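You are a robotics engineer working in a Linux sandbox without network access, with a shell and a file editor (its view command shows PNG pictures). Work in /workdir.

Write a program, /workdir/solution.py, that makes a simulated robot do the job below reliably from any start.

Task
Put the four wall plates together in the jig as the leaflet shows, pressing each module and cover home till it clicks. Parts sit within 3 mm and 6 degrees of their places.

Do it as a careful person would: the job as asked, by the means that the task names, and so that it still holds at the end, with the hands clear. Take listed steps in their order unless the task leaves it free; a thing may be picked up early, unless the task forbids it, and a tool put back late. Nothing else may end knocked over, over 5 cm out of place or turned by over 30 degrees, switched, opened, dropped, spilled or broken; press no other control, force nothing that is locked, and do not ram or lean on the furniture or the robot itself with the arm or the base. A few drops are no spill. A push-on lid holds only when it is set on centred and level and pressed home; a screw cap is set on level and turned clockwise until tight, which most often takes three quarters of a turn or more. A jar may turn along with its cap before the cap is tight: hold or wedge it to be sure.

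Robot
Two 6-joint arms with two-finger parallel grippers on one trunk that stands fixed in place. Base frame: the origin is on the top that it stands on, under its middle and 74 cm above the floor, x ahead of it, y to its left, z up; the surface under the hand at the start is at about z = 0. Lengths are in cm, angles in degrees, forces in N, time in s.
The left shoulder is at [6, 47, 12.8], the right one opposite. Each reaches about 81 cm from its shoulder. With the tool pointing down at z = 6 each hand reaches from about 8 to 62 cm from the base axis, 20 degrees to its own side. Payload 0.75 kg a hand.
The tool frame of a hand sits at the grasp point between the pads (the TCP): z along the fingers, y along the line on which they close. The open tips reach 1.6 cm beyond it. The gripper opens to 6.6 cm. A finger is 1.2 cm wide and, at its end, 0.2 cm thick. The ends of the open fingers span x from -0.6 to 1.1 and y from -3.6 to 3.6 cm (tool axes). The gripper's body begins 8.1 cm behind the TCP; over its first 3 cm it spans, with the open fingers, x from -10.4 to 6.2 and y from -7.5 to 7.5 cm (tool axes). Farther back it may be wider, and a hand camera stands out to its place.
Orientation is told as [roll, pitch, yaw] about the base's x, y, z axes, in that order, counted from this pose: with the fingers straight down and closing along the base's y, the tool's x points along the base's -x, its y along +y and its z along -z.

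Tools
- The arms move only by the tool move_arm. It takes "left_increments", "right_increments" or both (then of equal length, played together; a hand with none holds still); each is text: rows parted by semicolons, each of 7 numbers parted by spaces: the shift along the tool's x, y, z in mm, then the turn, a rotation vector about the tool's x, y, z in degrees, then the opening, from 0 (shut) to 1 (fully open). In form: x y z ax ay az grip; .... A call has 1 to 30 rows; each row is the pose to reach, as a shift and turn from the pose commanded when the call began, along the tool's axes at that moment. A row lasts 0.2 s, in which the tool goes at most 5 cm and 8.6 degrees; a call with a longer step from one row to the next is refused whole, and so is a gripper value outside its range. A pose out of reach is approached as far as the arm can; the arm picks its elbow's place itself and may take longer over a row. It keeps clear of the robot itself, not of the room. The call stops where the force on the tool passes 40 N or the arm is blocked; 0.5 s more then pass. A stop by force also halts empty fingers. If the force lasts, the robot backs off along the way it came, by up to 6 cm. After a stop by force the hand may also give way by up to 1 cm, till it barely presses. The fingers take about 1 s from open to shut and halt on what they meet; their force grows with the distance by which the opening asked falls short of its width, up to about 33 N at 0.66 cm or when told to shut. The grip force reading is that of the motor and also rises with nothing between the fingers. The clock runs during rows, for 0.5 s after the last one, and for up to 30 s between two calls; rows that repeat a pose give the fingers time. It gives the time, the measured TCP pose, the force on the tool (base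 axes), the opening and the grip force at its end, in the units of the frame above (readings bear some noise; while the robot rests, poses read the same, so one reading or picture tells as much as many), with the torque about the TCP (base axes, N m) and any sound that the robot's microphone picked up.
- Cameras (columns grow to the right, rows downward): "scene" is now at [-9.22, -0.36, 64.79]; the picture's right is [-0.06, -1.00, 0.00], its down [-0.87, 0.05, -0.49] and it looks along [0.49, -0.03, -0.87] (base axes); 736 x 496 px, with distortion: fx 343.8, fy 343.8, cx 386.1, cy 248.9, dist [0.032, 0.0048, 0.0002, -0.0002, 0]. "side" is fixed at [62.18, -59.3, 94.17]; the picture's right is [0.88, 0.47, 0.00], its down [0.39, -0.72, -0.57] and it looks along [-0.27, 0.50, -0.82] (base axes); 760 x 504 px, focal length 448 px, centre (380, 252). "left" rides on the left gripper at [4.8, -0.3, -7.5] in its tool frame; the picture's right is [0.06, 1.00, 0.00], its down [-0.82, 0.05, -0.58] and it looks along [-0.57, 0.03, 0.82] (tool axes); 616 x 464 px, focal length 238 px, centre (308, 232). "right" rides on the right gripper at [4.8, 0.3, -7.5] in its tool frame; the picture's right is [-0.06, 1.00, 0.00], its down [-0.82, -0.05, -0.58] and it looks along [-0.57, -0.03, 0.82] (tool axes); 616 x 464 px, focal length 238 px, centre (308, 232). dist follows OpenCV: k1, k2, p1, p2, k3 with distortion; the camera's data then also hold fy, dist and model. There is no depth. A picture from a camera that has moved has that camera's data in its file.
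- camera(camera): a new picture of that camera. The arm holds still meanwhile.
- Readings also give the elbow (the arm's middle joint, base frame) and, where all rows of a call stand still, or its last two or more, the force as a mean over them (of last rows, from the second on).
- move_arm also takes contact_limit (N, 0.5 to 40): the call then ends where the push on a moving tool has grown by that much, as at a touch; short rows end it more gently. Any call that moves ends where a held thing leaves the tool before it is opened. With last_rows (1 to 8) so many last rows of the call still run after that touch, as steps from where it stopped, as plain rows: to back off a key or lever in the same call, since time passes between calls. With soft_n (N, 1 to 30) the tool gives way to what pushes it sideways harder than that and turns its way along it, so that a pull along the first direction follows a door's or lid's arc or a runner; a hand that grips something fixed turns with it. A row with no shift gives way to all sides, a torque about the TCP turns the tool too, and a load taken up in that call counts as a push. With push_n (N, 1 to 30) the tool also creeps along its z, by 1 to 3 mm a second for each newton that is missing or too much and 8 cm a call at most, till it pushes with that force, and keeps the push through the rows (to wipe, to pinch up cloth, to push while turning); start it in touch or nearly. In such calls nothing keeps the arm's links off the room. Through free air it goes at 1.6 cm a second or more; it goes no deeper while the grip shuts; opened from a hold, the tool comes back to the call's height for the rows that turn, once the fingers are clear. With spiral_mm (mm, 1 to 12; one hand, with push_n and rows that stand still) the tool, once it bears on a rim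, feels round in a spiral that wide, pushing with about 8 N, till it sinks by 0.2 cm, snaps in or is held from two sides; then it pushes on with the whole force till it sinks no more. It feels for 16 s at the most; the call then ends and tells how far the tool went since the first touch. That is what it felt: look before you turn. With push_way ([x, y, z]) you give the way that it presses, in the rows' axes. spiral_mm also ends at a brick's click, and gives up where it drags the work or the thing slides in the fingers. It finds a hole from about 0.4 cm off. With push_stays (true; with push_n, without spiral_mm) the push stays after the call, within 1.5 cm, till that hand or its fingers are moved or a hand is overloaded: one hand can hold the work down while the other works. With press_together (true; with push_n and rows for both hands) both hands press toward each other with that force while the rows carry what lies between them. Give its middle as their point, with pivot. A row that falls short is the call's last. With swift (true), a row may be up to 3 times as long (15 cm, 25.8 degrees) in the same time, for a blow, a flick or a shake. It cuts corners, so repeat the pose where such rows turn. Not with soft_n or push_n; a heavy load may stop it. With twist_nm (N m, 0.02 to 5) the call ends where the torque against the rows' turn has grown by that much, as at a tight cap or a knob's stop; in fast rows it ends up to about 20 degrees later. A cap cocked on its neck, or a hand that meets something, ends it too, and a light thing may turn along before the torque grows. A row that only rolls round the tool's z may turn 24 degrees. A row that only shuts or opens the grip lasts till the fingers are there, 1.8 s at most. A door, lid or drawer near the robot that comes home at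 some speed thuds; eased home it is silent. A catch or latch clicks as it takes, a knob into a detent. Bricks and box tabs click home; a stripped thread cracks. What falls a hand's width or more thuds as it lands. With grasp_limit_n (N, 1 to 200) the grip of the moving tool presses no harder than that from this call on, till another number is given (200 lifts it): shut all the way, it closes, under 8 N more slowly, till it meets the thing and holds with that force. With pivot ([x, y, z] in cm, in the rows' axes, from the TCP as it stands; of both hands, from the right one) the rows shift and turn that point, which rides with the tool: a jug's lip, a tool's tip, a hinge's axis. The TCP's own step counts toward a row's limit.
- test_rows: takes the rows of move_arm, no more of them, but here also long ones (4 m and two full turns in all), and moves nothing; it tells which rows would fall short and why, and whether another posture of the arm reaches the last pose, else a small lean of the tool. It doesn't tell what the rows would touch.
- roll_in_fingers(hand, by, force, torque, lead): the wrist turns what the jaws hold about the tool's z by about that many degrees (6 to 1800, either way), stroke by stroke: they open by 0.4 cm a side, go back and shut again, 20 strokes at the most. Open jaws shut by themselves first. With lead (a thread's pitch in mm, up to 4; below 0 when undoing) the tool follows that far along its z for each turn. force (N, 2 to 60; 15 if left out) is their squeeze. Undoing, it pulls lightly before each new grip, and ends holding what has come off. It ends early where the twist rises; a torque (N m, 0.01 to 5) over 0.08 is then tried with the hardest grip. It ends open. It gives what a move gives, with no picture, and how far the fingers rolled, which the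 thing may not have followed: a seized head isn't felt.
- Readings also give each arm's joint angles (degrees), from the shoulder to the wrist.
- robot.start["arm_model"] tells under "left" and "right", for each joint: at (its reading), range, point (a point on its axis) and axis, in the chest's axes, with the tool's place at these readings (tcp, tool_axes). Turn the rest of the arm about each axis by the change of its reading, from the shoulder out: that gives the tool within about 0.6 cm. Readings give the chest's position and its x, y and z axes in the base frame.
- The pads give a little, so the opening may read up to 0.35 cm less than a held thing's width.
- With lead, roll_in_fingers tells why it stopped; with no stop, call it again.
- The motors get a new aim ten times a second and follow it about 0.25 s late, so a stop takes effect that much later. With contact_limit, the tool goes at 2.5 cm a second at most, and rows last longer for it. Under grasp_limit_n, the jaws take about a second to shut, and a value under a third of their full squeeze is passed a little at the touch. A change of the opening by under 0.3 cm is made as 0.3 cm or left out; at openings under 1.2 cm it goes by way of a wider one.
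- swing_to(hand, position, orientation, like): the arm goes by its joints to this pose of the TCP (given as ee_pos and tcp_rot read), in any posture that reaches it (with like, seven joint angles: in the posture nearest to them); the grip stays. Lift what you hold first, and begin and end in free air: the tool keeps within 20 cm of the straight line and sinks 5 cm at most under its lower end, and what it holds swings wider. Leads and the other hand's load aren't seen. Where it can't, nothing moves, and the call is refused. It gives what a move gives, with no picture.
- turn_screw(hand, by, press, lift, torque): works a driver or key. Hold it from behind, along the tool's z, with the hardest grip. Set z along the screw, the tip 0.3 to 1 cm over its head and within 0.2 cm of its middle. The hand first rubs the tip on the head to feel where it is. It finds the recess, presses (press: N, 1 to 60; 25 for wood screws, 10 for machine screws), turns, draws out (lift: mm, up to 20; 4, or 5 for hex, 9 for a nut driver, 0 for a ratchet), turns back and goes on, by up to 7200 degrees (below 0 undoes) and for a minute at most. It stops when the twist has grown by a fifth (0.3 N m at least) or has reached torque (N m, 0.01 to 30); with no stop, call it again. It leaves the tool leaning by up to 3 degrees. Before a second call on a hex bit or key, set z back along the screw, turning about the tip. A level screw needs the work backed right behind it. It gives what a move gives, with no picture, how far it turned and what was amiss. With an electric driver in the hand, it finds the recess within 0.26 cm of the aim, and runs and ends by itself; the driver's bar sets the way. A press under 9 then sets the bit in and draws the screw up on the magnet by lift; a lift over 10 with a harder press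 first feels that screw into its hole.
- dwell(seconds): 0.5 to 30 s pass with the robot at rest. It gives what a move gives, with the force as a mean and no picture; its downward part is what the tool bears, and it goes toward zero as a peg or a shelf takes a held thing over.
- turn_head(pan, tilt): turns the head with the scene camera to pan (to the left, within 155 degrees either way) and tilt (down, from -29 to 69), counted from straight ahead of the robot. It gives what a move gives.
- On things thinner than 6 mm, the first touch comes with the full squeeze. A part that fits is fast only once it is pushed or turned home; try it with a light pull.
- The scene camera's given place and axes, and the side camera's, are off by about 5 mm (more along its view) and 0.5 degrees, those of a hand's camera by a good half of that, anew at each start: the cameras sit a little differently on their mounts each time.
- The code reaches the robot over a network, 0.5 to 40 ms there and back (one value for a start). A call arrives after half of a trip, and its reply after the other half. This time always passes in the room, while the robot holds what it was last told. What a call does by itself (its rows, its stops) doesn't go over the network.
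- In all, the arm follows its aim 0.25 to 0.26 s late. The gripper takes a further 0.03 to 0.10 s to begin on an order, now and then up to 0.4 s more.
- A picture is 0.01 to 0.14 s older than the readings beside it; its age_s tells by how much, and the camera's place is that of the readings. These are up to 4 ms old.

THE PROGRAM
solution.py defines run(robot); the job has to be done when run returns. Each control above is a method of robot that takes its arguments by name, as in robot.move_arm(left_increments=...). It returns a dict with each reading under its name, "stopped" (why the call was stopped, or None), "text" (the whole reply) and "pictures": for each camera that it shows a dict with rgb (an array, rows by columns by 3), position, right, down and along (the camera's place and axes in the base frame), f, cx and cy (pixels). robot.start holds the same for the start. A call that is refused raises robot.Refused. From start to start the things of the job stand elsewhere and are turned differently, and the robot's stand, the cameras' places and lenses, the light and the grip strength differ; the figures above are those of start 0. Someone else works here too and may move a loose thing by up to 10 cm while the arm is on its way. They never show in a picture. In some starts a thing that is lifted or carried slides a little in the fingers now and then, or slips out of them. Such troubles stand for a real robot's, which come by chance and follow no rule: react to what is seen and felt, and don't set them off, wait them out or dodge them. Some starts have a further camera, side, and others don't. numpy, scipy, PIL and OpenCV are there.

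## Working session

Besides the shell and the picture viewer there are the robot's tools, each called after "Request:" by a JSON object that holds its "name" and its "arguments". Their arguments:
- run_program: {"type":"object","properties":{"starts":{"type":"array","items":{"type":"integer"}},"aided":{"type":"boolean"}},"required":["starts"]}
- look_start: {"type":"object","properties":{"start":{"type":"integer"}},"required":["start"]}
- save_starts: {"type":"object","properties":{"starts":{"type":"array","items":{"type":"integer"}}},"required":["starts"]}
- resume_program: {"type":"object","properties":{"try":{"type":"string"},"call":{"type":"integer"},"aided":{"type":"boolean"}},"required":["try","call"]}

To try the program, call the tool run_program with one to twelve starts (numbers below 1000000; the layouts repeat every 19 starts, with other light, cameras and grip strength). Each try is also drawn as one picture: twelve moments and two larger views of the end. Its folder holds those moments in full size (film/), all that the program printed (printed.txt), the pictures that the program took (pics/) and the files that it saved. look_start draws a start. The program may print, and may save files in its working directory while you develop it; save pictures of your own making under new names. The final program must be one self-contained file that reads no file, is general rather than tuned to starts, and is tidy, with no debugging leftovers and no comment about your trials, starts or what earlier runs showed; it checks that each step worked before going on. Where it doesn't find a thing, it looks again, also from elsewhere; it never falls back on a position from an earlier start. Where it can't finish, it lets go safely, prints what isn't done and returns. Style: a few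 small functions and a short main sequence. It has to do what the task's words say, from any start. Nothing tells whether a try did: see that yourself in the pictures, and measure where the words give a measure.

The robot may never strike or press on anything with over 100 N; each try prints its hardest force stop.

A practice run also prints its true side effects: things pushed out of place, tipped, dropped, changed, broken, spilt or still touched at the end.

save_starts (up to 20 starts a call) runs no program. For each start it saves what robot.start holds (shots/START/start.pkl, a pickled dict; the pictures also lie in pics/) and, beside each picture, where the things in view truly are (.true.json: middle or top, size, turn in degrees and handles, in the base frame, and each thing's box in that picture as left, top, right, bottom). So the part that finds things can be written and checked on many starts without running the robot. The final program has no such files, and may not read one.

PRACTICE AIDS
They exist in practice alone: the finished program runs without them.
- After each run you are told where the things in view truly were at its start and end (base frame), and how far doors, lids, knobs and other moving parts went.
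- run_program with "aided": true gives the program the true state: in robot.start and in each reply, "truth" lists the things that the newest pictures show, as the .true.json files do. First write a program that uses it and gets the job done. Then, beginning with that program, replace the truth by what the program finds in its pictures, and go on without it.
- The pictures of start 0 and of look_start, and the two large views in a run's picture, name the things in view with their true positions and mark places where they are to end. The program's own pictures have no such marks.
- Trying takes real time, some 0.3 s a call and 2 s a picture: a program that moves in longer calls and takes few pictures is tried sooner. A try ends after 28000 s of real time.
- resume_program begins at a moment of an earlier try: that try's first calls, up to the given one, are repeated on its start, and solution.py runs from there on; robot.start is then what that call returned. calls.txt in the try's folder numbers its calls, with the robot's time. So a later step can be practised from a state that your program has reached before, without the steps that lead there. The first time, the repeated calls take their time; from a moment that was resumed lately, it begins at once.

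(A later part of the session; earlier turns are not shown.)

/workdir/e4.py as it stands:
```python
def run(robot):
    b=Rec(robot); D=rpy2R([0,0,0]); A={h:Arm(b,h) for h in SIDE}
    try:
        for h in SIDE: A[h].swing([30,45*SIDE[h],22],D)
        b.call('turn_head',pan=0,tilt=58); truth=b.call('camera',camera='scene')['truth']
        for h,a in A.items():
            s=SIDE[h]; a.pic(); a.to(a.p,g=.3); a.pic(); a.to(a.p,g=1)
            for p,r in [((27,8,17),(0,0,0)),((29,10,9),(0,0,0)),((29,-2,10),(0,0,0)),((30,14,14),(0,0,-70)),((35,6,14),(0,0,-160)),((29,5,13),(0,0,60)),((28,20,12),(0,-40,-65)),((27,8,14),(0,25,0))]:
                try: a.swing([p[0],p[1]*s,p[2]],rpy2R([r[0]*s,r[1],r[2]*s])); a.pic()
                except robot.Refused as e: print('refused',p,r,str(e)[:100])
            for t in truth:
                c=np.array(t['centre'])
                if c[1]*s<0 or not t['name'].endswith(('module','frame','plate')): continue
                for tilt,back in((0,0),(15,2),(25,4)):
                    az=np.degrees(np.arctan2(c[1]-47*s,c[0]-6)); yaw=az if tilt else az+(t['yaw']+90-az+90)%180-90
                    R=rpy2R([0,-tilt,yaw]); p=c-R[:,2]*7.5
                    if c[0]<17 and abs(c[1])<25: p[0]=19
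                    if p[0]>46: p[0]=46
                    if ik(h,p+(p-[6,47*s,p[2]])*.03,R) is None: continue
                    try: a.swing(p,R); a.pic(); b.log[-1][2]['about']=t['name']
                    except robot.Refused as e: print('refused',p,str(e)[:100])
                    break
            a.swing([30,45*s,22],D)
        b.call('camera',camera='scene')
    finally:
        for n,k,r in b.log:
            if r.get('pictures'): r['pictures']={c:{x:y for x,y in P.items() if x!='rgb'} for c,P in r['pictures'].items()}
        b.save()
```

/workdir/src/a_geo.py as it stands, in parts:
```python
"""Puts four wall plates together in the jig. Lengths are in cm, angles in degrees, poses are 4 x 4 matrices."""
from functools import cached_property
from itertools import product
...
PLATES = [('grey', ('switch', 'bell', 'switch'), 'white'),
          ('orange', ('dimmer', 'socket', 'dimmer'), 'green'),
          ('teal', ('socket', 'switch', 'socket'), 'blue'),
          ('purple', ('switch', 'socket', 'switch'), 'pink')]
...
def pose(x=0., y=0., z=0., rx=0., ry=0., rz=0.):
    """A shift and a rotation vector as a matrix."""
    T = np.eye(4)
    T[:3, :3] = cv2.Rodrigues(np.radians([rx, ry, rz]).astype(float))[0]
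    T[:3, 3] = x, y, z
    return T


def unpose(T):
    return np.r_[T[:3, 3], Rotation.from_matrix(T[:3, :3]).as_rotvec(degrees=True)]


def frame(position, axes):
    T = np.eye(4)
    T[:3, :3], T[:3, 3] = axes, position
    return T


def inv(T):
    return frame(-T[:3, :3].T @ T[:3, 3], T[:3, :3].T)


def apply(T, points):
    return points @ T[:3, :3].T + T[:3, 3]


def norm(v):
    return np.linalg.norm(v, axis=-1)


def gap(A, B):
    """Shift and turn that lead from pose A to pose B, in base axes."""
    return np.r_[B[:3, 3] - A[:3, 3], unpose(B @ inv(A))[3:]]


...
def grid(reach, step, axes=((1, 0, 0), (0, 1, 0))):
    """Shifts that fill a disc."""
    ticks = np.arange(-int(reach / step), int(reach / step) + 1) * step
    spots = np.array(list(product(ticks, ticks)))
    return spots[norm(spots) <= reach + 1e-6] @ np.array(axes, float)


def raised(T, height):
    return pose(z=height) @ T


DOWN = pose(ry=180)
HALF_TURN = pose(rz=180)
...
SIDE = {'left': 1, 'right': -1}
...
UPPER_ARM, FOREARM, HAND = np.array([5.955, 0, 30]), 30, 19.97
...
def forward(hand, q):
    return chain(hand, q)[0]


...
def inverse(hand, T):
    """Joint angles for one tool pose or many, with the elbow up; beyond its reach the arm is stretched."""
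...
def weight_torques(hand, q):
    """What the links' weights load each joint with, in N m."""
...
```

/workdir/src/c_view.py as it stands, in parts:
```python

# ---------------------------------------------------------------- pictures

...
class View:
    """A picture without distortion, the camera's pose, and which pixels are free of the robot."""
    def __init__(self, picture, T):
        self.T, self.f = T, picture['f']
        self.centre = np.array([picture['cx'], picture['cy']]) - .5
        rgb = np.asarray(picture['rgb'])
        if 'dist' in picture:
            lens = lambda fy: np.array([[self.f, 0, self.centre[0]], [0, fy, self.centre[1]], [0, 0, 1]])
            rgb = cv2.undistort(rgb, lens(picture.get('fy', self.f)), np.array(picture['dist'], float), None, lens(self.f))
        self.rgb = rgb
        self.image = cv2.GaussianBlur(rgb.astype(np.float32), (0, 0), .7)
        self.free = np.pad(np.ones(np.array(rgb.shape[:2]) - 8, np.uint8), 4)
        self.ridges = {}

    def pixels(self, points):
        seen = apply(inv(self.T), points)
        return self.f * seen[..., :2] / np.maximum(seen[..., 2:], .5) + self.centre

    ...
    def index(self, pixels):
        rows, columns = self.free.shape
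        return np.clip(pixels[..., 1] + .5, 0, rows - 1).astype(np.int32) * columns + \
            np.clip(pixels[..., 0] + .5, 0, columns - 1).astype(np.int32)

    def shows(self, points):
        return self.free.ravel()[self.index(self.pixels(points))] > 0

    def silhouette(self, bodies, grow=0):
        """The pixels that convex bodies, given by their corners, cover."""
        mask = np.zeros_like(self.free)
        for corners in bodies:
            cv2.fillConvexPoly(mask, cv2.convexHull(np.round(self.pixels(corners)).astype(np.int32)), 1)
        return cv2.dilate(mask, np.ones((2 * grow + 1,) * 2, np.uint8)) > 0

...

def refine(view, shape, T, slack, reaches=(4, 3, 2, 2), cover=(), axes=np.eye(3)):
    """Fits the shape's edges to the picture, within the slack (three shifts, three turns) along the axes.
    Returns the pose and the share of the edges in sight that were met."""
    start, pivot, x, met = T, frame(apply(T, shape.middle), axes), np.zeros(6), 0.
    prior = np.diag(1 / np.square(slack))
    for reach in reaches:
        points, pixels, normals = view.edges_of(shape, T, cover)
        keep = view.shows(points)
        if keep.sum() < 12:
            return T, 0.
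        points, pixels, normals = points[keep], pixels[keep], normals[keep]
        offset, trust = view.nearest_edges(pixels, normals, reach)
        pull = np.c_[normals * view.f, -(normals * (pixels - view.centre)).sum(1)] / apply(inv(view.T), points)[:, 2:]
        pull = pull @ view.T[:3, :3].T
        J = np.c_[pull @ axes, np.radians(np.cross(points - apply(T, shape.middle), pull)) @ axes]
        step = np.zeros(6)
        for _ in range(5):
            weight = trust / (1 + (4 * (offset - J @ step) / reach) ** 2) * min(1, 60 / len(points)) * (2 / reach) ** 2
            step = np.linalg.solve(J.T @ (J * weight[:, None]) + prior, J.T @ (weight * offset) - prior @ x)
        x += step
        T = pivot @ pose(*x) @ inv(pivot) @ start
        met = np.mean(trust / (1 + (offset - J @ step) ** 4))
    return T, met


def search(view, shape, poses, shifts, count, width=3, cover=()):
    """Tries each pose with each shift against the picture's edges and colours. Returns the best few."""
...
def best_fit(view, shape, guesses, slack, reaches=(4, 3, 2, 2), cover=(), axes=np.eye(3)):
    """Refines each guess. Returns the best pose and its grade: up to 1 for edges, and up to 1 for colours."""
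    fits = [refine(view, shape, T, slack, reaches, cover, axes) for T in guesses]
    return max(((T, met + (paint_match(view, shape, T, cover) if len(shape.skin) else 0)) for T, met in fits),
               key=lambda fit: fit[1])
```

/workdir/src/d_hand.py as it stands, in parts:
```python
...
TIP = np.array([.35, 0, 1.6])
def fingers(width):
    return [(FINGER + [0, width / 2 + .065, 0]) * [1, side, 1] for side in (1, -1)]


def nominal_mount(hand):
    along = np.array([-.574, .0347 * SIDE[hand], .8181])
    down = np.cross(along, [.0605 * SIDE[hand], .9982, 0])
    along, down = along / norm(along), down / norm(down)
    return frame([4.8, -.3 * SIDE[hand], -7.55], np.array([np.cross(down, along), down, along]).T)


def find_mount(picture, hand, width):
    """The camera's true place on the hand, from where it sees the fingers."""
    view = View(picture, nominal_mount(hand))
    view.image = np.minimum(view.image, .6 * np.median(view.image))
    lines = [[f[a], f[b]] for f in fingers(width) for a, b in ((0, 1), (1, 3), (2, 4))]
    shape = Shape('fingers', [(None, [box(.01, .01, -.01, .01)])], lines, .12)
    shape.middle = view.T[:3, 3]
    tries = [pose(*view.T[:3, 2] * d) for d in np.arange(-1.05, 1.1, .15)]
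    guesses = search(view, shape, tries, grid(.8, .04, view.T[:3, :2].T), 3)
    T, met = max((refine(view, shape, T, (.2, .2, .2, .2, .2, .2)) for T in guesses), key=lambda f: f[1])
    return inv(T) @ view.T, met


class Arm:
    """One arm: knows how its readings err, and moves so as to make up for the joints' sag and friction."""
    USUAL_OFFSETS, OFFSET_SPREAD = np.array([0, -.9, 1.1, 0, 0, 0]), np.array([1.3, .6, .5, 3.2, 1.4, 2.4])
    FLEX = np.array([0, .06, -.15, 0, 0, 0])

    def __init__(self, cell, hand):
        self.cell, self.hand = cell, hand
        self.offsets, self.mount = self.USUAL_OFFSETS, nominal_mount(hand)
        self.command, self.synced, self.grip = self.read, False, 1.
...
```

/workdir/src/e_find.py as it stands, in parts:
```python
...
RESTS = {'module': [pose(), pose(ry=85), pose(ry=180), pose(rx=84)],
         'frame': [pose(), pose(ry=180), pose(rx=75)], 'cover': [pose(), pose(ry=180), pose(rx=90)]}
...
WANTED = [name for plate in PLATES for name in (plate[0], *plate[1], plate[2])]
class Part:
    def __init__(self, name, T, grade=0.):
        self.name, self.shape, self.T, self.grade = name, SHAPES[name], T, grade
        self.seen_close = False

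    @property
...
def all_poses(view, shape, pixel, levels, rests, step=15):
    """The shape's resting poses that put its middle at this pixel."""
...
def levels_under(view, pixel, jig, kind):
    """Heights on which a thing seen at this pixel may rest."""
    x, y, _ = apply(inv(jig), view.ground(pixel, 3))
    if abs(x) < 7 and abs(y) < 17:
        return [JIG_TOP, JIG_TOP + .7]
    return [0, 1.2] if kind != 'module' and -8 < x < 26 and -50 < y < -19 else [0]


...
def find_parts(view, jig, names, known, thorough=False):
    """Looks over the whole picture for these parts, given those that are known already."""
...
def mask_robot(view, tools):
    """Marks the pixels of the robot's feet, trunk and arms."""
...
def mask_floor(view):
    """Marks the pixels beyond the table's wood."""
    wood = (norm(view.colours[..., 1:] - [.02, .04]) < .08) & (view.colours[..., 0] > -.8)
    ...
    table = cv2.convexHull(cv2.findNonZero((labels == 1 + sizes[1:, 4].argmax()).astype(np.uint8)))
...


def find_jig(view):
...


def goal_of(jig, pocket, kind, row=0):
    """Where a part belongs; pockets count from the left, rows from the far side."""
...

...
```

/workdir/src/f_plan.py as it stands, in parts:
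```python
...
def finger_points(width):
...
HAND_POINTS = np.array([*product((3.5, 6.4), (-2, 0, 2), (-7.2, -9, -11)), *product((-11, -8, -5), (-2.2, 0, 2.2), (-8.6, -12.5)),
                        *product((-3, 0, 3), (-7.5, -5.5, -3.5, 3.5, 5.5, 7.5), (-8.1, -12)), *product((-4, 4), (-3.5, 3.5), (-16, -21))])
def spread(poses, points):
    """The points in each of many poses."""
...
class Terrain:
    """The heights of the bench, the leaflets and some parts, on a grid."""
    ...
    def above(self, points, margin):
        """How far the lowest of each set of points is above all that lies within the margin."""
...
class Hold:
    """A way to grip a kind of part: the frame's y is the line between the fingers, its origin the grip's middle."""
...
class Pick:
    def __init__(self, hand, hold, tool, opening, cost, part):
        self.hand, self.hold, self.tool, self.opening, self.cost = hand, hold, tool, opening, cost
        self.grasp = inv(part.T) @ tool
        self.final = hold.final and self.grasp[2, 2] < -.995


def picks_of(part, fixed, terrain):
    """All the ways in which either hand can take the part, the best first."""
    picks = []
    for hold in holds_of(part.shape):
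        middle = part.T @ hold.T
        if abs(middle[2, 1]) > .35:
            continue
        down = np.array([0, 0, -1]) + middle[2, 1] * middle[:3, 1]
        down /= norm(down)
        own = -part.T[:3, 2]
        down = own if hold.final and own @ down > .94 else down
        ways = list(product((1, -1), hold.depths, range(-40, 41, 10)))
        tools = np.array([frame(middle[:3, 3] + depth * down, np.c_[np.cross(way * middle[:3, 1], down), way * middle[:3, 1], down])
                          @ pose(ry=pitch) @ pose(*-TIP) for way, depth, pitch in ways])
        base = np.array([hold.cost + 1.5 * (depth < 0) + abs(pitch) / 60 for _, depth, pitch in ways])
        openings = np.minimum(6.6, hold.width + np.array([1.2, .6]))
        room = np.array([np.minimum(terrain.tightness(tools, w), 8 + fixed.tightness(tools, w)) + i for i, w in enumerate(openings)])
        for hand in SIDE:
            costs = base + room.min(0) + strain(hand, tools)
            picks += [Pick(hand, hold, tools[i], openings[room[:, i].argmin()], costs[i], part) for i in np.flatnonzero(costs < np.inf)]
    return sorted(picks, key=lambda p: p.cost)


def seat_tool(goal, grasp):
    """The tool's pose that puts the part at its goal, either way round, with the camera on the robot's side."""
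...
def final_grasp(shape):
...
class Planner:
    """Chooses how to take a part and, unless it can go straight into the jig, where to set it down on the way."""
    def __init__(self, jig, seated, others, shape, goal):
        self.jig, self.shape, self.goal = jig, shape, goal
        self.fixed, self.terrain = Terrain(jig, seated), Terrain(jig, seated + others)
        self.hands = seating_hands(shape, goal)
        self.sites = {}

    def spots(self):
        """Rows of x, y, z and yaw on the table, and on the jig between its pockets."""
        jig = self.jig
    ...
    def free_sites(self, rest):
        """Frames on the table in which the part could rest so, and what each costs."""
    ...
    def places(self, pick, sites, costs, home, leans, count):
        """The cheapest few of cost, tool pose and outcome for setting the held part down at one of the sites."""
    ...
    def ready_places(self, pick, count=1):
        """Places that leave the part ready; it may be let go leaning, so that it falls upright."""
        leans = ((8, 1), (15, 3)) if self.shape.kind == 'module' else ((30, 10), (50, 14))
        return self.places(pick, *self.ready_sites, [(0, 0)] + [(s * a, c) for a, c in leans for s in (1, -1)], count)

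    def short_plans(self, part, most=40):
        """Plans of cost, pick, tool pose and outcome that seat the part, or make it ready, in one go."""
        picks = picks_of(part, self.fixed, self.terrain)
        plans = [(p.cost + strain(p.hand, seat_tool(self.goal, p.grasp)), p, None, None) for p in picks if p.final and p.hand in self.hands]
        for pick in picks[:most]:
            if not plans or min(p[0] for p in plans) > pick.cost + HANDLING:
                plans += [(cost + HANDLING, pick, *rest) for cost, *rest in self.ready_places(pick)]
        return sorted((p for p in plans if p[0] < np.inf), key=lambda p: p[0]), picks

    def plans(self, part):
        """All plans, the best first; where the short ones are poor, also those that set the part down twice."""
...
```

View /workdir/tmp/a.png

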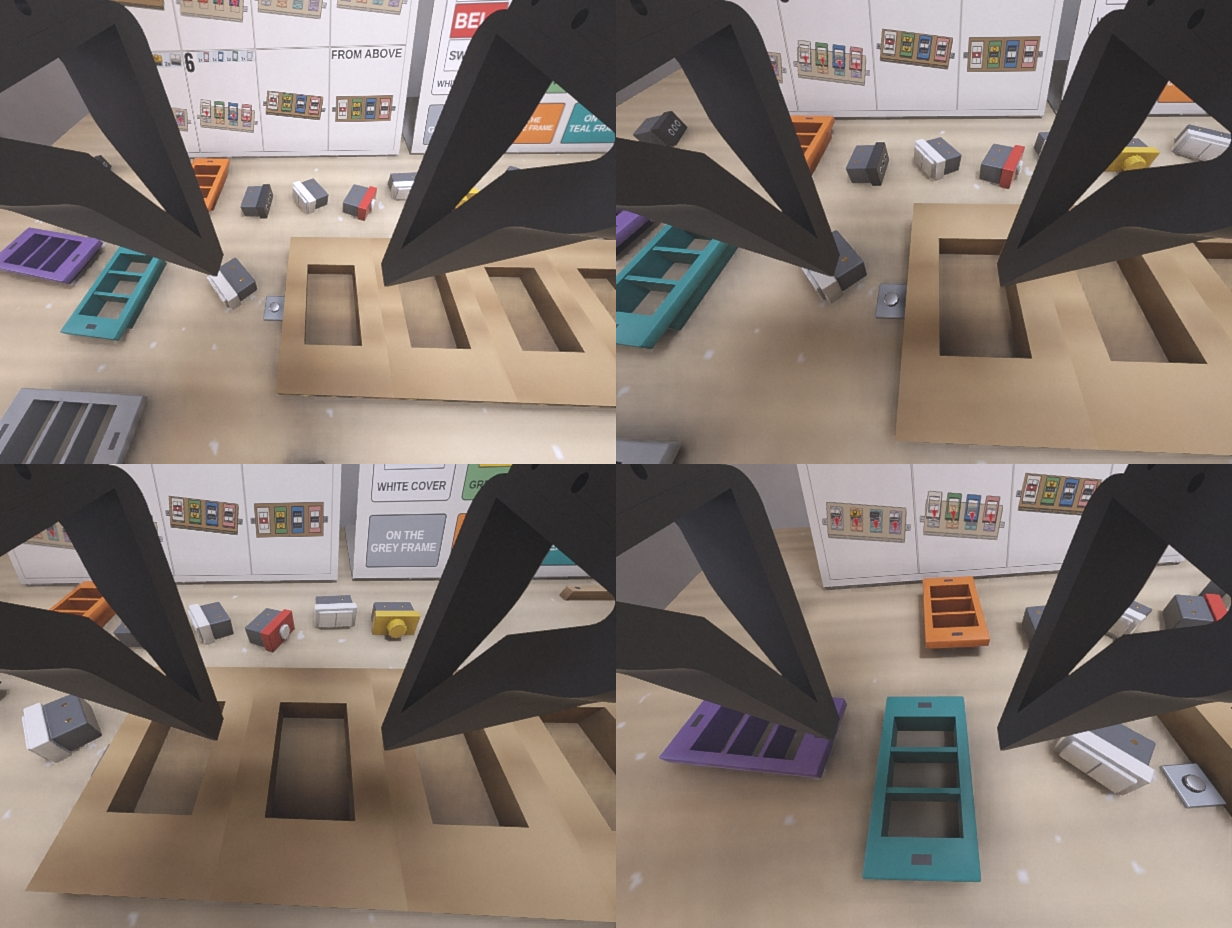

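```bash
cd /workdir; python3 - <<'EOF'
import re
s=open('src/d_hand.py').read()
a=s.index("class Arm:")
s=s[:a]+'''class Setback(Exception):
    """A step did not go as it should."""


class Arm:
    """One arm: knows how its readings err, and moves so as to make up for the joints' sag and friction."""
    USUAL_OFFSETS, OFFSET_SPREAD = np.array([0, -.9, 1.1, 0, 0, 0]), np.array([1.3, .6, .5, 3.2, 1.4, 2.4])
    FLEX = np.array([0, .06, -.15, 0, 0, 0])

    def __init__(self, cell, hand):
        self.cell, self.hand = cell, hand
        self.offsets, self.mount = self.USUAL_OFFSETS, nominal_mount(hand)
        self.command, self.grip, self.held, self.grasp = self.read, 1., None, None
        self.home = pose(26, 48 * SIDE[hand], 32) @ DOWN

    @property
    def read(self):
        turn = Rotation.from_euler('xyz', self.cell.reading[self.hand + '_tcp_rot'], degrees=True).as_matrix()
        return frame(self.cell.reading[self.hand + '_ee_pos'], turn) @ DOWN

    @property
    def width(self):
        return self.cell.reading[self.hand + '_width']

    @property
    def joints(self):
        return inverse(self.hand, self.read)

    @property
    def tool(self):
        """Where the tool truly is."""
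        return forward(self.hand, self.joints + self.bias(self.joints))

    def miss(self, T):
        """The way from the fingertips to where they would be at this pose."""
        return apply(T, TIP) - apply(self.tool, TIP)

    def bias(self, q):
        return self.offsets + self.FLEX * weight_torques(self.hand, q)

    def joints_for(self, T):
        q = inverse(self.hand, T)
        return q - self.bias(q)

    def aim(self, q, way):
        """The command that brings the joints to rest at these readings, having moved them by so much."""
        load = weight_torques(self.hand, q)
        sag = np.array([0, .12, -.16, 0, 0, 0]) + np.array([0, .152, .217, .8, 1, 0]) * load
        friction = np.array([.23, .2 + .08 * abs(load[1]), .51, .18, .14, .38])
        return forward(self.hand, q - sag + np.clip(way / .1, -1, 1) * friction)

    def rows(self, poses):
        steps = [unpose(inv(self.command) @ T) * [10, 10, 10, 1, 1, 1] for T in poses]
        return {self.hand + '_increments': ';'.join(' '.join(f'{v:.3f}' for v in [*s, self.grip]) for s in steps)}

    def send(self, poses, **options):
        """Plays commanded poses, putting in more where a step would be too long. Returns why it stopped, if it did."""
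        fine, last = [], self.command
        for T in poses:
            step = unpose(inv(last) @ T)
            count = int(max(norm(step[:3]) / 4.7, norm(step[3:]) / 8.2)) + 1
            fine += [last @ pose(*step * (i + 1) / count) for i in range(count)]
            last = T
        for chunk in np.array_split(fine, (len(fine) + 19) // 20):
            stopped = self.cell.call('move_arm', **self.rows(chunk), **options)['stopped']
            self.command = self.read if stopped else chunk[-1]
            if stopped:
                return stopped

    def follow(self, poses, **options):
        """Goes through true poses, first taking up the joints' slack."""
        path = [self.joints] + [self.joints_for(T) for T in poses]
        ways = np.diff(path, axis=0) * len(poses)
        return self.send([self.aim(q, way) for q, way in zip(path, [ways[0], *ways])], **options)

    def slide(self, T, step=1.5, **options):
        """Goes straight to a true pose, by so many cm a row."""
        start = self.tool
        way = unpose(inv(start) @ T)
        count = int(max(norm(way[:3]) / step, norm(way[3:]) / (4 * step))) + 1
        return self.follow([start @ pose(*way * (i + 1) / count) for i in range(count)], **options)

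    def servo(self, T, within, tries=4):
        """Goes to a true pose and corrects until the fingertips are this near to their place."""
        for _ in range(tries):
            if norm(self.miss(T) * [1, 1, .5]) < within and norm(gap(self.tool, T)[3:]) < 1.2:
                return
            if self.slide(T):
                raise Setback('the hand was stopped')

    def swing(self, T):
        """Goes to a true pose by an absolute order, which also makes the commanded pose known again."""
        q = self.joints_for(T)
        T = self.aim(q, q - self.joints)
        like = np.insert(q * ([-1, 1, 1, -1, 1, -1] if self.hand == 'left' else 1), 2, 0)
        turn = Rotation.from_matrix((T @ DOWN)[:3, :3]).as_euler('xyz', degrees=True)
        reply = self.cell.call('swing_to', hand=self.hand, position=T[:3, 3].tolist(), orientation=turn.tolist(), like=like.tolist())
        self.command = self.read if reply['stopped'] else T

    def route(self, T, terrain):
        """Poses on a straight way to a true pose that keep off the trunk and rise over all that lies between."""
        start, ends = self.tool, inverse(self.hand, np.array([self.tool, T]))
        count = int(max(norm(T[:3, 3] - start[:3, 3]) / 4, norm((ends[1] - ends[0]) * [0, 1, 1, 1, 1, 1]) / 7,
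                        norm(gap(start, T)[3:]) / 7)) + 2
        poses = np.array([forward(self.hand, q) for q in np.linspace(*ends, count)])
        poses[:, :3, 3] = np.linspace(start[:3, 3], T[:3, 3], count)
        middles = (poses[:, :3, 3] - HAND / 2 * poses[:, :3, 2])[:, :2]
        inward = np.minimum(21 - norm(middles), 2 * np.minimum(np.arange(count), np.arange(count)[::-1]))
        poses[:, :2, 3] += (np.maximum(inward, 0) / norm(middles))[:, None] * middles
        points = [finger_points(self.width), HAND_POINTS] + ([apply(inv(self.grasp), self.held.shape.skin)] if self.held else [])
        lack = np.maximum(0, 1.8 - terrain.above(spread(poses, np.concatenate(points)), 1.6))
        poses[:, 2, 3] += [max(lack[k] - 1.5 * max(0, abs(k - i) - 1) for k in range(count)) for i in range(count)]
        return [*poses, T]

    def travel(self, T):
        if self.follow(self.route(T, self.cell.terrain())):
            raise Setback('the arm was stopped on its way')
        if norm(self.miss(T)) > .6:
            self.swing(T)

    def meets_itself(self, poses):
        """Asks the robot whether its own body is in the way of these true poses."""
        poses = [forward(self.hand, self.joints_for(T)) for T in poses[::-1 - len(poses) // 30][::-1]]
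        return 'body' in self.cell.call('test_rows', **self.rows(poses))['text']

    def set_width(self, width, **options):
        self.grip = float(np.clip(width / 6.6, 0, 1))
        return self.send([self.command] * 2, **options)

    def look(self):
        picture, tool = self.cell.picture(self.hand), self.tool
        view = View(picture, tool @ self.mount)
        view.free[view.silhouette([apply(tool, f) for f in fingers(self.width)], 3)] = 0
        return view
'''
open('src/d_hand.py','w').write(s)
EOF
cat > src/g_cell.py <<'EOF'


# ---------------------------------------------------------------- the robot and what it knows of the table

# Where the left hand looks at the jig from to learn its own errors: x, y, z, pitch, yaw.
OUTLOOKS = [(27, 8, 17, 0, 0), (27, 8, 14, 25, 0), (29, 10, 9, 0, 0), (29, -2, 10, 0, 0), (29, 5, 13, 0, 60),
            (28, 20, 12, -40, -65), (30, 14, 14, 0, -70), (35, 6, 14, 0, -160)]


def camera_pose(picture):
    u, _, v = np.linalg.svd(np.array([picture['right'], picture['down'], picture['along']]).T)
    return frame(picture['position'], u @ v)


class Cell:
    def __init__(self, robot):
        self.robot, self.reading, self.heard = robot, dict(robot.start), ''
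        self.arms = {hand: Arm(self, hand) for hand in SIDE}
        self.jig, self.loose, self.seated = None, [], {}

    def call(self, name, **arguments):
        try:
            reply = getattr(self.robot, name)(**arguments)
        except self.robot.Refused as refusal:
            raise Setback(str(refusal))
        self.reading.update(reply)
        self.heard += reply['text']
        return reply

    def picture(self, camera):
        return self.call('camera', camera=camera)['pictures'][camera]

    def terrain(self):
        return Terrain(self.jig, [*self.seated.values(), *self.loose])

    def park(self, but=None):
        for arm in self.arms.values():
            if arm is not but and norm(arm.miss(arm.home)) > 3:
                arm.travel(arm.home)

    def overview(self):
        """A picture of the whole table; once the jig is known, it tells the camera's true pose."""
        picture = self.picture('scene')
        view = View(picture, camera_pose(picture))
        mask_robot(view, [arm.tool for arm in self.arms.values()])
        mask_floor(view)
        if self.jig is not None:
            bench, cover = SHAPES['bench'], [(p.shape, p.T) for p in [*self.seated.values(), *self.loose]]
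            rough = best_fit(view, bench, search(view, bench, [self.jig], grid(2.5, .15), 1, 1), (1, 1, .001, .01, .01, 1), (3, 2, 2))[0]
            view.T = self.jig @ inv(rough) @ view.T
            view.T = self.jig @ inv(refine(view, bench, self.jig, (.5, .5, .6, .5, .5, .5), (2, 2, 2), cover, pivot=view.T[:3, 3])[0]) @ view.T
        return view

    def prepare(self):
        """Finds the jig, and from it the errors of both arms and their cameras."""
        for arm in self.arms.values():
            arm.swing(arm.home)
        for pan, tilt in ((0, 58), (0, 50), (12, 62), (-12, 62)):
            self.call('turn_head', pan=pan, tilt=tilt)
            jig, met = find_jig(self.overview())
            if met > .4:
                break
        else:
            raise Setback('the jig was not found')
        self.jig = jig
        self.calibrate([sight for arm in self.arms.values() for sight in self.sight_jig(arm)])

    def sight_jig(self, arm):
        """Looks at the jig from all round. Returns the arm, its joints and the camera's pose to the jig for each look."""
        sights, mounts, shape, side = [], [], SHAPES['jig'], SIDE[arm.hand]
        for x, y, z, pitch, yaw in OUTLOOKS:
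            arm.swing(pose(x, side * y, z, rz=side * yaw) @ pose(ry=pitch) @ DOWN)
            view = arm.look()
            mounts.append(find_mount(view.picture, arm.hand, arm.width))
            turns = [view.T @ pose(0, 0, 0, *turn) @ inv(view.T) @ self.jig for turn in product((-5, 0, 5), (-5, 0, 5), range(-8, 9, 2))]
            guesses = search(view, shape, turns, grid(1.4, .12, view.T[:3, :2].T), 6, 5)
            T, met = best_fit(view, shape, guesses, (2, 2, 2, 8, 8, 8), (10, 8, 6, 4, 3, 2, 2))
            sights += [(arm, arm.joints, inv(T) @ view.T)] * int(met > .75)
        best = [unpose(inv(arm.mount) @ mount) for mount, _ in sorted(mounts, key=lambda m: -m[1])[:5]]
        arm.mount = arm.mount @ pose(*np.median(best, 0))
        arm.swing(arm.home)
        if len(sights) < 4:
            raise Setback(f'the {arm.hand} camera did not find the jig')
        return sights

    def calibrate(self, sights):
        seen = self.jig

        def misfit(x):
            self.jig = pose(*x[:2], rz=x[2])
            for arm, offsets in zip(self.arms.values(), x[3:].reshape(2, 6)):
                arm.offsets = Arm.USUAL_OFFSETS + offsets * Arm.OFFSET_SPREAD
            gaps = [gap(forward(arm.hand, q + arm.bias(q)), self.jig @ camera @ inv(arm.mount)) for arm, q, camera in sights]
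            return np.r_[np.ravel(gaps / np.repeat([.05, .15], 3)), x[3:], gap(seen, self.jig)[[0, 1, 5]] / [.5, .5, .3]]

        misfit(least_squares(misfit, np.r_[unpose(seen)[[0, 1, 5]], np.zeros(12)], loss='soft_l1').x)

    def survey(self, thorough=False):
        """Checks that the loose parts still lie where they did, and looks for those that don't."""
        self.park()
        view, cover = self.overview(), [(SHAPES['jig'], self.jig)]
        self.loose = [p for p in self.loose if best_fit(view, p.shape, [p.T], (.15, .15, .02, 1, 1, 2), (2, 2), cover)[1] > .7]
        known = [*self.seated.values(), *self.loose]
        missing = Counter(WANTED) - Counter(p.name for p in known)
        self.loose += find_parts(view, self.jig, missing.elements(), known, thorough)
EOF
cat > src/h_skills.py <<'EOF'


# ---------------------------------------------------------------- handling a part

ENTRY = {'frame': FLANGE, 'module': MODULE_BODY, 'cover': 1.65}     # height over its seat at which a part goes in


def turned(T, pivot, **turn):
    return pivot @ pose(**turn) @ inv(pivot) @ T


def refit(view, part, reach, yaws, cover):
    """The part's pose and grade in a hand's picture, searched for round where it was."""
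    middle = pose(*part.middle)
    guesses = search(view, part.shape, [turned(part.T, middle, rz=yaw) for yaw in yaws], grid(reach, .12), 3, 3, cover)
    tilt = 4 if part.shape.kind == 'cover' else 1.5
    return best_fit(view, part.shape, guesses, (.3, .3, .15, tilt, tilt, 5), (4, 3, 2, 2), cover)


def look_closely(cell, arm, part):
    """Finds the part and its neighbours with the hand's camera."""
    view, cover = arm.look(), [(SHAPES['jig'], cell.jig)]
    T, grade = refit(view, part, 1.5, range(-20, 21, 5), cover)
    if grade < 1.2:
        pixel, rests = view.pixels(part.middle), RESTS[part.shape.kind]
        poses = all_poses(view, part.shape, pixel, levels_under(view, pixel, cell.jig, part.shape.kind), rests, 10)
        guesses = search(view, part.shape, poses, grid(1.5, .15), 6, 5, cover)
        T, grade = max((T, grade), best_fit(view, part.shape, guesses, (.3, .3, .2, 4, 4, 6), (6, 4, 3, 2, 2), cover), key=lambda f: f[1])
    if grade < 1:
        cell.loose.remove(part)
        raise Setback(f'the {part.name} is not where it was')
    part.T = T
    for other in cell.loose:
        if other is not part and norm(other.middle - part.middle) < 13 and view.shows(apply(other.T, other.shape.edge)).mean() > .5:
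            T, grade = refit(view, other, .9, range(-10, 11, 5), cover + [(part.shape, part.T)])
            other.T = T if grade > 1.2 else other.T


def planner_for(cell, part, goal):
    return Planner(cell.jig, list(cell.seated.values()), [p for p in cell.loose if p is not part], part.shape, goal)


def hover_of(pick, part):
    """The pose from which the hand looks at the part before it takes it."""
    return raised(pick.tool, apply(part.T, part.shape.corners)[:, 2].max() + 2.5 - apply(pick.tool, TIP)[2])


def choose_plan(cell, part, goal, chosen=None):
    """The best plan that the robot's own body allows; it keeps to the chosen pick unless another is clearly better."""
    def is_like(a, b):
        way = gap(a.tool, b.tool)
        return a.hand == b.hand and norm(way[:3]) < 2.5 and norm(way[3:]) < 25

    def cost(plan):
        return plan[0] - 2 * bool(chosen and is_like(plan[1], chosen)) + 4 * sum(is_like(plan[1], p) for p in part.tried)

    for _, pick, _, outcome in sorted(planner_for(cell, part, goal).plans(part), key=cost)[:30]:
        arm = cell.arms[pick.hand]
        if not arm.meets_itself(arm.route(hover_of(pick, part), cell.terrain()) + [pick.tool]):
            return pick, outcome, bool(chosen and is_like(pick, chosen))
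    raise Setback(f'no hand can take the {part.name}')


def approach(cell, part, goal):
    """Brings a hand over the part and looks. Returns the pick, and where to set the part down, if anywhere."""
    pick, _, _ = choose_plan(cell, part, goal)
    for _ in range(3):
        arm = cell.arms[pick.hand]
        cell.park(but=arm)
        arm.grip = 1.
        arm.travel(hover_of(pick, part))
        look_closely(cell, arm, part)
        pick, outcome, is_near = choose_plan(cell, part, goal, pick)
        if is_near:
            return pick, outcome
    raise Setback(f'the {part.name} looks different from each side')


def take(cell, arm, part, pick):
    part.tried.append(pick)
    arm.grip = pick.opening / 6.6
    arm.servo(raised(hover_of(pick, part), -1.7), .15)
    arm.slide(pick.tool, .8)
    arm.servo(pick.tool, .2, 2)
    if norm(arm.miss(pick.tool)) > .6:
        raise Setback(f'the fingers did not get round the {part.name}')
    arm.grasp = inv(part.T) @ pick.tool @ pose(*(inv(pick.tool) @ arm.tool)[:3, 3] * [1, 0, 1])
    arm.set_width(0)
    if abs(arm.width + .1 - pick.hold.width) > .45:
        raise Setback(f'the fingers missed the {part.name}')
    arm.held, part.tried = part, []
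    cell.loose.remove(part)
    if arm.slide(raised(arm.tool, 3.5), 1):
        raise Setback(f'the {part.name} did not come up')
    look_at_held(arm)


def look_at_held(arm):
    """Finds how the part sits in the fingers. Returns the picture."""
    part, tool = arm.held, arm.tool
    if arm.width < 1:
        arm.held = None
        raise Setback(f'the {part.name} slipped out')
    view, tips = arm.look(), tool @ pose(*TIP)
    poses = [turned(tool @ inv(arm.grasp), tips, ry=pitch) for pitch in range(-24, 25, 6)]
    guesses = search(view, part.shape, poses, grid(1.2, .08, tool[:3, ::2][:, :2].T), 3)
    part.T, part.grade = best_fit(view, part.shape, guesses, (.3, .05, .3, 2, 6, 2), axes=tool[:3, :3])
    if part.grade < .8:
        raise Setback(f'the {part.name} is not seen in the fingers')
    arm.grasp = inv(part.T) @ tool
    return view


def let_go(arm):
    part = arm.held
    part.T, arm.held = arm.tool @ inv(arm.grasp), None
    arm.set_width(arm.width + 1.3)
    return part


def set_down(cell, arm, planner, outcome):
    """Sets the held part down, at best so that it ends as planned."""
    part = arm.held
    tool, outcome = planner.place_for(arm.hand, arm.grasp, arm.width, outcome)
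    arm.travel(raised(tool, 2.5))
    before = arm.grasp
    look_at_held(arm)
    if norm(gap(before, arm.grasp) / [.2, .2, .2, 4, 4, 4]) > 1:
        tool, outcome = planner.place_for(arm.hand, arm.grasp, arm.width, outcome)
        arm.travel(raised(tool, 2.5))
    arm.slide(raised(tool, .1), .6)
    arm.servo(raised(tool, .05), .12, 2)
    if arm.miss(tool)[2] < -.6:
        raise Setback(f'something is in the way of the {part.name}')
    let_go(arm).T = outcome
    cell.loose.append(part)
    arm.slide(raised(arm.tool, 3.5))


def find_seat(cell, view, slot, cover):
    """Where the slot's part belongs, as the hand's camera sees it."""
    name, pocket, row = slot
    kind = SHAPES[name].kind
    goal = goal_of(cell.jig, pocket, kind, row)
    shape, T = (SHAPES['jig'], cell.jig) if kind == 'frame' else (SHAPES[PLATES[pocket][0]], goal_of(cell.jig, pocket, 'frame'))
    cover = cover + [(p.shape, p.T) for p in cell.seated.values() if p.shape is not shape] + [(SHAPES['jig'], cell.jig)] * (kind != 'frame')
    guesses = search(view, shape, [raised(T, z) for z in (-.25, 0, .25)], grid(.8, .08), 3, 3, cover)
    found, grade = best_fit(view, shape, guesses, (.3, .3, .2, .5, .5, 1), cover=cover)
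    if grade < .5:
        raise Setback(f'the place for the {name} is not seen')
    return found @ inv(T) @ goal


def insert(cell, arm, slot):
    """Lowers the held part into its place."""
    part, entry = arm.held, ENTRY[arm.held.shape.kind]
    goal = goal_of(cell.jig, slot[1], part.shape.kind, slot[2])
    arm.travel(raised(seat_tool(goal, arm.grasp), entry + 2))
    for attempt in range(7):
        view = look_at_held(arm)
        goal = find_seat(cell, view, slot, [(part.shape, part.T)])
        tool = seat_tool(goal, arm.grasp)
        arm.servo(raised(tool, entry + .35), .06 if attempt else .15, 5)
        if attempt:
            arm.slide(raised(tool, .15), .4)
            if -arm.miss(tool)[2] < entry / 2:
                return goal
            arm.slide(raised(tool, entry + .5))
    raise Setback(f'the {part.name} did not go in')


def press(cell, arm, part, goal):
    """Presses the part home with the fingertips. Tells whether it clicked."""
    width, top = (2.6, MODULE_TOP + .35 * (part.name == 'switch')) if part.shape.kind == 'module' else (5, 1.2)
    tool = seat_tool(goal, pose(z=top) @ DOWN @ pose(*-TIP))
    arm.slide(raised(tool, 2))
    arm.set_width(width)
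    arm.servo(raised(tool, 1), .12)
    cell.heard = ''
    for depth in (.3, .9, 1.5):
        if arm.follow([raised(tool, -depth + .3), raised(tool, -depth)]) or 'click' in cell.heard:
            break
    arm.slide(raised(tool, 3))
    return 'click' in cell.heard


def handle(cell, part, slot):
    """Takes the part once: into its place if it can, else to where it is easier to take."""
    goal = goal_of(cell.jig, slot[1], part.shape.kind, slot[2])
    pick, outcome = approach(cell, part, goal)
    arm, planner = cell.arms[pick.hand], planner_for(cell, part, goal)
    take(cell, arm, part, pick)
    if outcome is not None:
        return set_down(cell, arm, planner, outcome)
    seen = insert(cell, arm, slot)
    cell.heard = ''
    if part.shape.kind != 'frame':
        arm.slide(raised(seat_tool(seen, arm.grasp), -.6), .3)
        arm.slide(raised(arm.tool, .05))
    clicked = 'click' in cell.heard
    let_go(arm).T = goal
    cell.seated[slot] = part
    if part.shape.kind != 'frame' and not clicked:
        press(cell, arm, part, seen)
    arm.slide(raised(seat_tool(seen, final_grasp(part.shape)), 4))
    arm.look()


def recover(cell):
    for arm in cell.arms.values():
        if arm.held and arm.width > 1:
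            arm.slide(raised(arm.tool, 3))
            set_down(cell, arm, planner_for(cell, arm.held, cell.jig), None)
        elif norm(arm.miss(arm.home)) > 3:
            arm.held = None
            arm.set_width(max(arm.width + .8, arm.grip * 6.6))
            arm.slide(raised(arm.tool, 4))


def fill(cell, slot):
    goal, part = goal_of(cell.jig, slot[1], SHAPES[slot[0]].kind, slot[2]), None
    for attempt in range(10):
        try:
            if part is None:
                cell.survey(thorough=attempt > 0)
                parts = [p for p in cell.loose if p.name == slot[0]]
                if not parts:
                    raise Setback(f'no {slot[0]} is in sight')
                part = min(parts, key=lambda p: norm(p.middle - goal[:3, 3]))
            handle(cell, part, slot)
            if slot in cell.seated:
                return
        except Setback as setback:
            print(setback)
            part = None
            recover(cell)
    raise Setback(f'the {slot[0]} could not be fitted')


def assemble(cell):
    for slot in [slot for step in steps() for slot in step if slot not in cell.seated]:
        fill(cell, slot)
    cell.park()


def run(robot):
    cell = Cell(robot)
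    cell.prepare()
    assemble(cell)
EOF
python3 - <<'EOF'
s=open('/workdir/src/a_geo.py').read()
s=s.replace("from functools import","from collections import Counter\nfrom functools import")
open('/workdir/src/a_geo.py','w').write(s)
s=open('/workdir/src/c_view.py').read()
s=s.replace("self.T, self.f = T, picture['f']","self.picture, self.T, self.f = picture, T, picture['f']")
s=s.replace('''cover=(), axes=np.eye(3)):
    """Fits the shape's edges to the picture, within the slack (three shifts, three turns) along the axes.
    Returns the pose and the share of the edges in sight that were met."""
    start, pivot, x, met = T, frame(apply(T, shape.middle), axes), np.zeros(6), 0.''','''cover=(), axes=np.eye(3), pivot=None):
    """Fits the shape's edges to the picture, within the slack (three shifts, three turns) along the axes.
    Returns the pose and the share of the edges in sight that were met."""
    middle = shape.middle if pivot is None else apply(inv(T), pivot)
    start, pivot, x, met = T, frame(apply(T, middle), axes), np.zeros(6), 0.''')
s=s.replace("points - apply(T, shape.middle), pull","points - apply(T, middle), pull")
open('/workdir/src/c_view.py','w').write(s)
s=open('/workdir/src/d_hand.py').read()
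s=s.replace("    shape.middle = view.T[:3, 3]\n","")
s=s.replace("refine(view, shape, T, (.2, .2, .2, .2, .2, .2))","refine(view, shape, T, [.2] * 6, pivot=view.T[:3, 3])")
open('/workdir/src/d_hand.py','w').write(s)
s=open('/workdir/src/e_find.py').read()
s=s.replace("        self.seen_close = False\n","        self.tried = []\n")
open('/workdir/src/e_find.py','w').write(s)
s=open('/workdir/src/f_plan.py').read()
s=s.replace('''    def short_plans(self''','''    def place_for(self, hand, grasp, width, wanted):
        """Tool pose and outcome for a part that is held so: as wanted if that still works, else the best there is."""
        pick = Pick(hand, Hold(None, width, (), 0), grasp, width, 0, np.eye(4))
        options = []
        if wanted is not None:
            rest = int(abs(wanted[2, 2]) < .7)
            home = self.free_sites(rest)[2]
            options = self.places(pick, (wanted @ inv(home))[None], 0, home, self.leans + [(s * 60, 20) for s in (1, -1)] * 0, 1)
        options = options or self.ready_places(pick)
        for rest in range(len(RESTS[self.shape.kind])):
            options = options or self.places(pick, *self.free_sites(rest), self.leans, 1)
        if not options:
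            raise Setback('there is no place to set the part down')
        return options[0][1:]

    def short_plans(self''')
s=s.replace("self.leans + [(s * 60, 20) for s in (1, -1)] * 0","self.leans")
s=s.replace('''        leans = ((8, 1), (15, 3)) if self.shape.kind == 'module' else ((30, 10), (50, 14))
        return self.places(pick, *self.ready_sites, [(0, 0)] + [(s * a, c) for a, c in leans for s in (1, -1)], count)''','''        return self.places(pick, *self.ready_sites, self.leans, count)''')
s=s.replace('''        self.sites = {}
''','''        self.sites = {}
        leans = ((8, 1), (15, 3)) if shape.kind == 'module' else ((30, 10), (50, 14))
        self.leans = [(0, 0)] + [(sign * angle, cost) for angle, cost in leans for sign in (1, -1)]
''')
s=s.replace("def __init__(self, hand, hold, tool, opening, cost, part):","def __init__(self, hand, hold, tool, opening, cost, T):").replace("inv(part.T) @ tool\n        self.final","inv(T) @ tool\n        self.final").replace("costs[i], part) for","costs[i], part.T) for")
open('/workdir/src/f_plan.py','w').write(s)
EOF
cat > src/z_dev.py <<'EOF'


# ================================================================ DEV ONLY
import pickle, time, traceback, base64, zlib
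np.set_printoptions(precision=2, suppress=True, linewidth=200)
LOG, NOTES, CHECK = [], [], {}
STATE = None
LIMIT = 99
class Rec:
    def __init__(s, robot): s.robot, s.start, s.Refused = robot, robot.start, robot.Refused
    def __getattr__(s, name):
        def call(**kw):
            try: r = getattr(s.robot, name)(**kw)
            except s.robot.Refused as e:
                LOG.append((name, kw, {'refused': str(e)})); note('REFUSED', name, str(e)[:200]); raise
            LOG.append((name, kw, slim(r)))
            if r.get('stopped'): note('STOPPED', name, r['stopped'])
            if name == 'camera': r['pictures'][kw['camera']]['n'] = len(LOG)
            for line in r['text'].split('\n'):
                if any(w in line.lower() for w in ('sound', 'click', 'thud', 'heard', 'short')) and name != 'test_rows': note('TEXT', line[:200])
            return r
        return call
def slim(r):
    r = dict(r)
    if r.get('pictures'): r['pictures'] = {c: {k: v for k, v in P.items() if k != 'rgb'} for c, P in r['pictures'].items()}
    return r
def note(*a, **data):
    NOTES.append((len(LOG), ' '.join(str(x) for x in a), data))
def traced(name, describe=None, owner=None):
    space = globals() if owner is None else None
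    f = globals()[name] if owner is None else getattr(owner, name)
    def g(*a, **k):
        t = time.process_time()
        try: r = f(*a, **k)
        except Setback as e: note('SETBACK in', name, e); raise
        if describe: describe(r, *a, **k)
        return r
    if owner is None: globals()[name] = g
    else: setattr(owner, name, g)
def state_of(cell):
    return dict(jig=cell.jig, loose=[(p.name, p.T) for p in cell.loose], seated={k: p.T for k, p in cell.seated.items()},
                arms={h: (a.offsets, a.mount, a.command, a.grip) for h, a in cell.arms.items()},
                reading={k: v for k, v in cell.reading.items() if k not in ('pictures', 'truth')})
def restore(cell, S):
    cell.jig = S['jig']; cell.loose = [Part(n, T) for n, T in S['loose']]; cell.seated = {k: Part(k[0], T) for k, T in S['seated'].items()}
    for h, v in S['arms'].items(): a = cell.arms[h]; a.offsets, a.mount, a.command, a.grip = v
def _fit(r, view, shape, *a, **k):
    if 'n' in view.picture and (view.picture['f'] < 260 or 0):
        NOTES.append((len(LOG), 'fit', dict(n=view.picture['n'], cam=view.T, name=next(n for n, s in SHAPES.items() if s is shape), T=r[0], grade=r[1])))
traced('best_fit', _fit)
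traced('choose_plan', lambda r, cell, part, *a: note('plan', part.name, part.middle, r[0].hand, 'cost %.1f' % r[0].cost, 'w', r[0].hold.width, 'open %.1f' % r[0].opening, 'tilt %.0f' % np.degrees(np.arccos(min(1, -r[0].tool[2, 2]))), 'final' if r[1] is None else unpose(r[1]), r[2:]))
traced('look_at_held', lambda r, arm: note('held', arm.held.name, 'grade %.2f' % arm.held.grade, 'w', arm.width, 'grasp', unpose(inv(final_grasp(arm.held.shape)) @ (arm.grasp if arm.grasp[0, 0] < 0 else HALF_TURN @ arm.grasp))))
traced('find_seat', lambda r, cell, view, slot, *a: note('seat', slot, gap(goal_of(cell.jig, slot[1], SHAPES[slot[0]].kind, slot[2]), r)))
traced('slide', lambda r, arm, T, *a, **k: note('  slide', arm.hand, 'to', apply(T, TIP), 'miss', arm.miss(T), 'F', arm.cell.reading[arm.hand + '_wrist_force'], target=T, tool=arm.tool), Arm)
traced('travel', lambda r, arm, T, *a, **k: note('  travel', arm.hand, 'to', apply(T, TIP), 'miss', arm.miss(T)), Arm)
traced('swing', lambda r, arm, T, *a, **k: note('  swing', arm.hand, 'to', apply(T, TIP), 'miss', arm.miss(T)), Arm)
traced('set_width', lambda r, arm, w, **k: note('  width', '%.1f' % w, '->', arm.width), Arm)
traced('survey', lambda r, cell, *a, **k: note('survey', len(cell.loose), 'loose', len(cell.seated), 'seated', 't', cell.reading['t'], state=state_of(cell)), Cell)
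traced('calibrate', lambda r, cell, s: note('calibrated', len(s), unpose(cell.jig), *[a.offsets for a in cell.arms.values()]), Cell)
for _n in ('take', 'set_down', 'insert', 'press', 'look_closely', 'approach'): traced(_n, lambda r, *a, _n=_n, **k: note('done', _n, r if isinstance(r, bool) else ''))
_fill = fill
class Enough(Exception): pass
def fill(cell, slot):
    CHECK[len(LOG)] = state_of(cell); note('=====', slot)
    if len(cell.seated) >= LIMIT: raise Enough()
    try: return _fill(cell, slot)
    finally: dump(cell)
def dump(cell):
    pickle.dump((slim(cell.robot.start), LOG), open('log.pkl', 'wb')); pickle.dump((NOTES, CHECK), open('notes.pkl', 'wb'))
    open('notes.txt', 'w').write(''.join(f'{n} {t}\n' for n, t, d in NOTES if t != 'fit'))
_run, _init = run, Cell.__init__
CELLS = []
def _new(cell, robot):
    _init(cell, robot); CELLS.append(cell)
    if STATE:
        S = pickle.loads(zlib.decompress(base64.b64decode(STATE))); cell.reading.update(S['reading']); restore(cell, S); cell.prepare = lambda: None
Cell.__init__ = _new
def run(robot):
    t = time.time(); rec = Rec(robot)
    if STATE: rec.start = {**pickle.loads(zlib.decompress(base64.b64decode(STATE)))['reading'], **robot.start}
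    try: _run(rec)
    except Enough: pass
    except Exception: note('EXCEPTION', traceback.format_exc()); print(traceback.format_exc()[-600:])
    finally:
        dump(CELLS[0]); print('seated', len(CELLS[0].seated), 'calls', len(LOG), 'sim %.0f' % CELLS[0].reading['t'], 'real %.0f' % (time.time() - t), 'cpu %.0f' % time.process_time())
EOF
cat > mk.sh <<'EOF'
#!/bin/bash
# mk.sh [extra python lines]  : dev build ;  mk.sh final : final build
cd /workdir
if [ "$1" = final ]; then cat src/[a-y]_*.py > solution.py; else cat src/[a-z]_*.py > solution.py; for l in "$@"; do echo "$l" >> solution.py; done; fi
python3 -m py_compile solution.py && wc -l solution.py
EOF
./mk.sh "LIMIT=6"; python3 -c "
import pickle
S,log=pickle.load(open('runs/005_start1901/log.pkl','rb'))
for n,k,r in log[2:7]: print(n,list(r),repr(r['text'][:700]))
"
```

```text
1445 solution.py
turn_head ['stopped', 'text', 't', 'left_ee_pos', 'left_tcp_rot', 'left_wrist_force', 'left_ft_torque', 'left_width', 'left_grasp_force', 'left_joint angles', 'left_elbow', 'right_ee_pos', 'right_tcp_rot', 'right_wrist_force', 'right_ft_torque', 'right_width', 'right_grasp_force', 'right_joint angles', 'right_elbow', 'chest position', 'chest axes', 'head pan, tilt', 'truth', 'pictures'] 't: 4.7\nleft_ee_pos: [30.03, 44.9, 21.61]\nleft_tcp_rot: [0.1, 1.1, -0.1]\nleft_wrist_force: [6.2, -0.9, 3.8]\nleft_ft_torque: [-0.03, 0.11, 0.07]\nleft_width: 6.6\nleft_grasp_force: 0.1\nleft_joint angles: [5.0, -21.6, 0.0, 114.1, 0.0, 88.6, 4.9]\nleft_elbow: [0.5, 47.48, 42.91]\nright_ee_pos: [29.99, -44.84, 21.55]\nright_tcp_rot: [-0.1, 1.1, 0.2]\nright_wrist_force: [5.9, 2.5, 2.5]\nright_ft_torque: [0.05, 0.12, -0.12]\nright_width: 6.6\nright_grasp_force: 0.0\nright_joint angles: [5.1, -21.6, 0.0, 114.2, 0.0, 88.5, 4.8]\nright_elbow: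 [0.48, -47.51, 42.9]\nchest position: [0.01, -0.01, 12.79]\nchest axes: [[1.0, 0.0, 0.0], [0.0, 1.0, 0.0], [0.0, 0.0, 1.0]]\nhead pan, tilt: [0.1, 57.9]'
camera ['stopped', 'text', 'taken', 'truth', 'pictures'] 'taken'
camera ['stopped', 'text', 'taken', 'truth', 'pictures'] 'taken'
move_arm ['stopped', 'text', 't', 'left_ee_pos', 'left_tcp_rot', 'left_wrist_force', 'left_mean force', 'left_ft_torque', 'left_width', 'left_grasp_force', 'left_joint angles', 'left_elbow', 'right_ee_pos', 'right_tcp_rot', 'right_wrist_force', 'right_mean force', 'right_ft_torque', 'right_width', 'right_grasp_force', 'right_joint angles', 'right_elbow', "left joints allow a turn about the tool's z of", 'chest position', 'chest axes', 'head pan, tilt', 'truth', 'pictures', 'cmd'] "t: 6.0\nleft_ee_pos: [30.02, 44.91, 21.61]\nleft_tcp_rot: [0.1, 1.1, -0.1]\nleft_wrist_force: [5.1, -1.7, 2.9]\nleft_mean force: [5.73, -1.36, 2.62]\nleft_ft_torque: [0.0, 0.08, 0.07]\nleft_width: 1.95\nleft_grasp_force: 0.1\nleft_joint angles: [5.0, -21.6, 0.0, 114.1, 0.0, 88.6, 4.9]\nleft_elbow: [0.5, 47.48, 42.91]\nright_ee_pos: [29.97, -44.84, 21.56]\nright_tcp_rot: [-0.1, 1.1, 0.2]\nright_wrist_force: [4.8, 1.7, 2.4]\nright_mean force: [5.6, 2.03, 2.63]\nright_ft_torque: [0.05, 0.08, -0.05]\nright_width: 6.6\nright_grasp_force: 0.1\nright_joint angles: [5.1, -21.6, 0.0, 114.2, 0.0, 88.5, 4.8]\nright_elbow: [0.48, -47.51, 42.9]\nleft joints allow a turn about the tool's z of: [180.0, -170.0]\nchest position"
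camera ['stopped', 'text', 'taken', 'truth', 'pictures'] 'taken'
```

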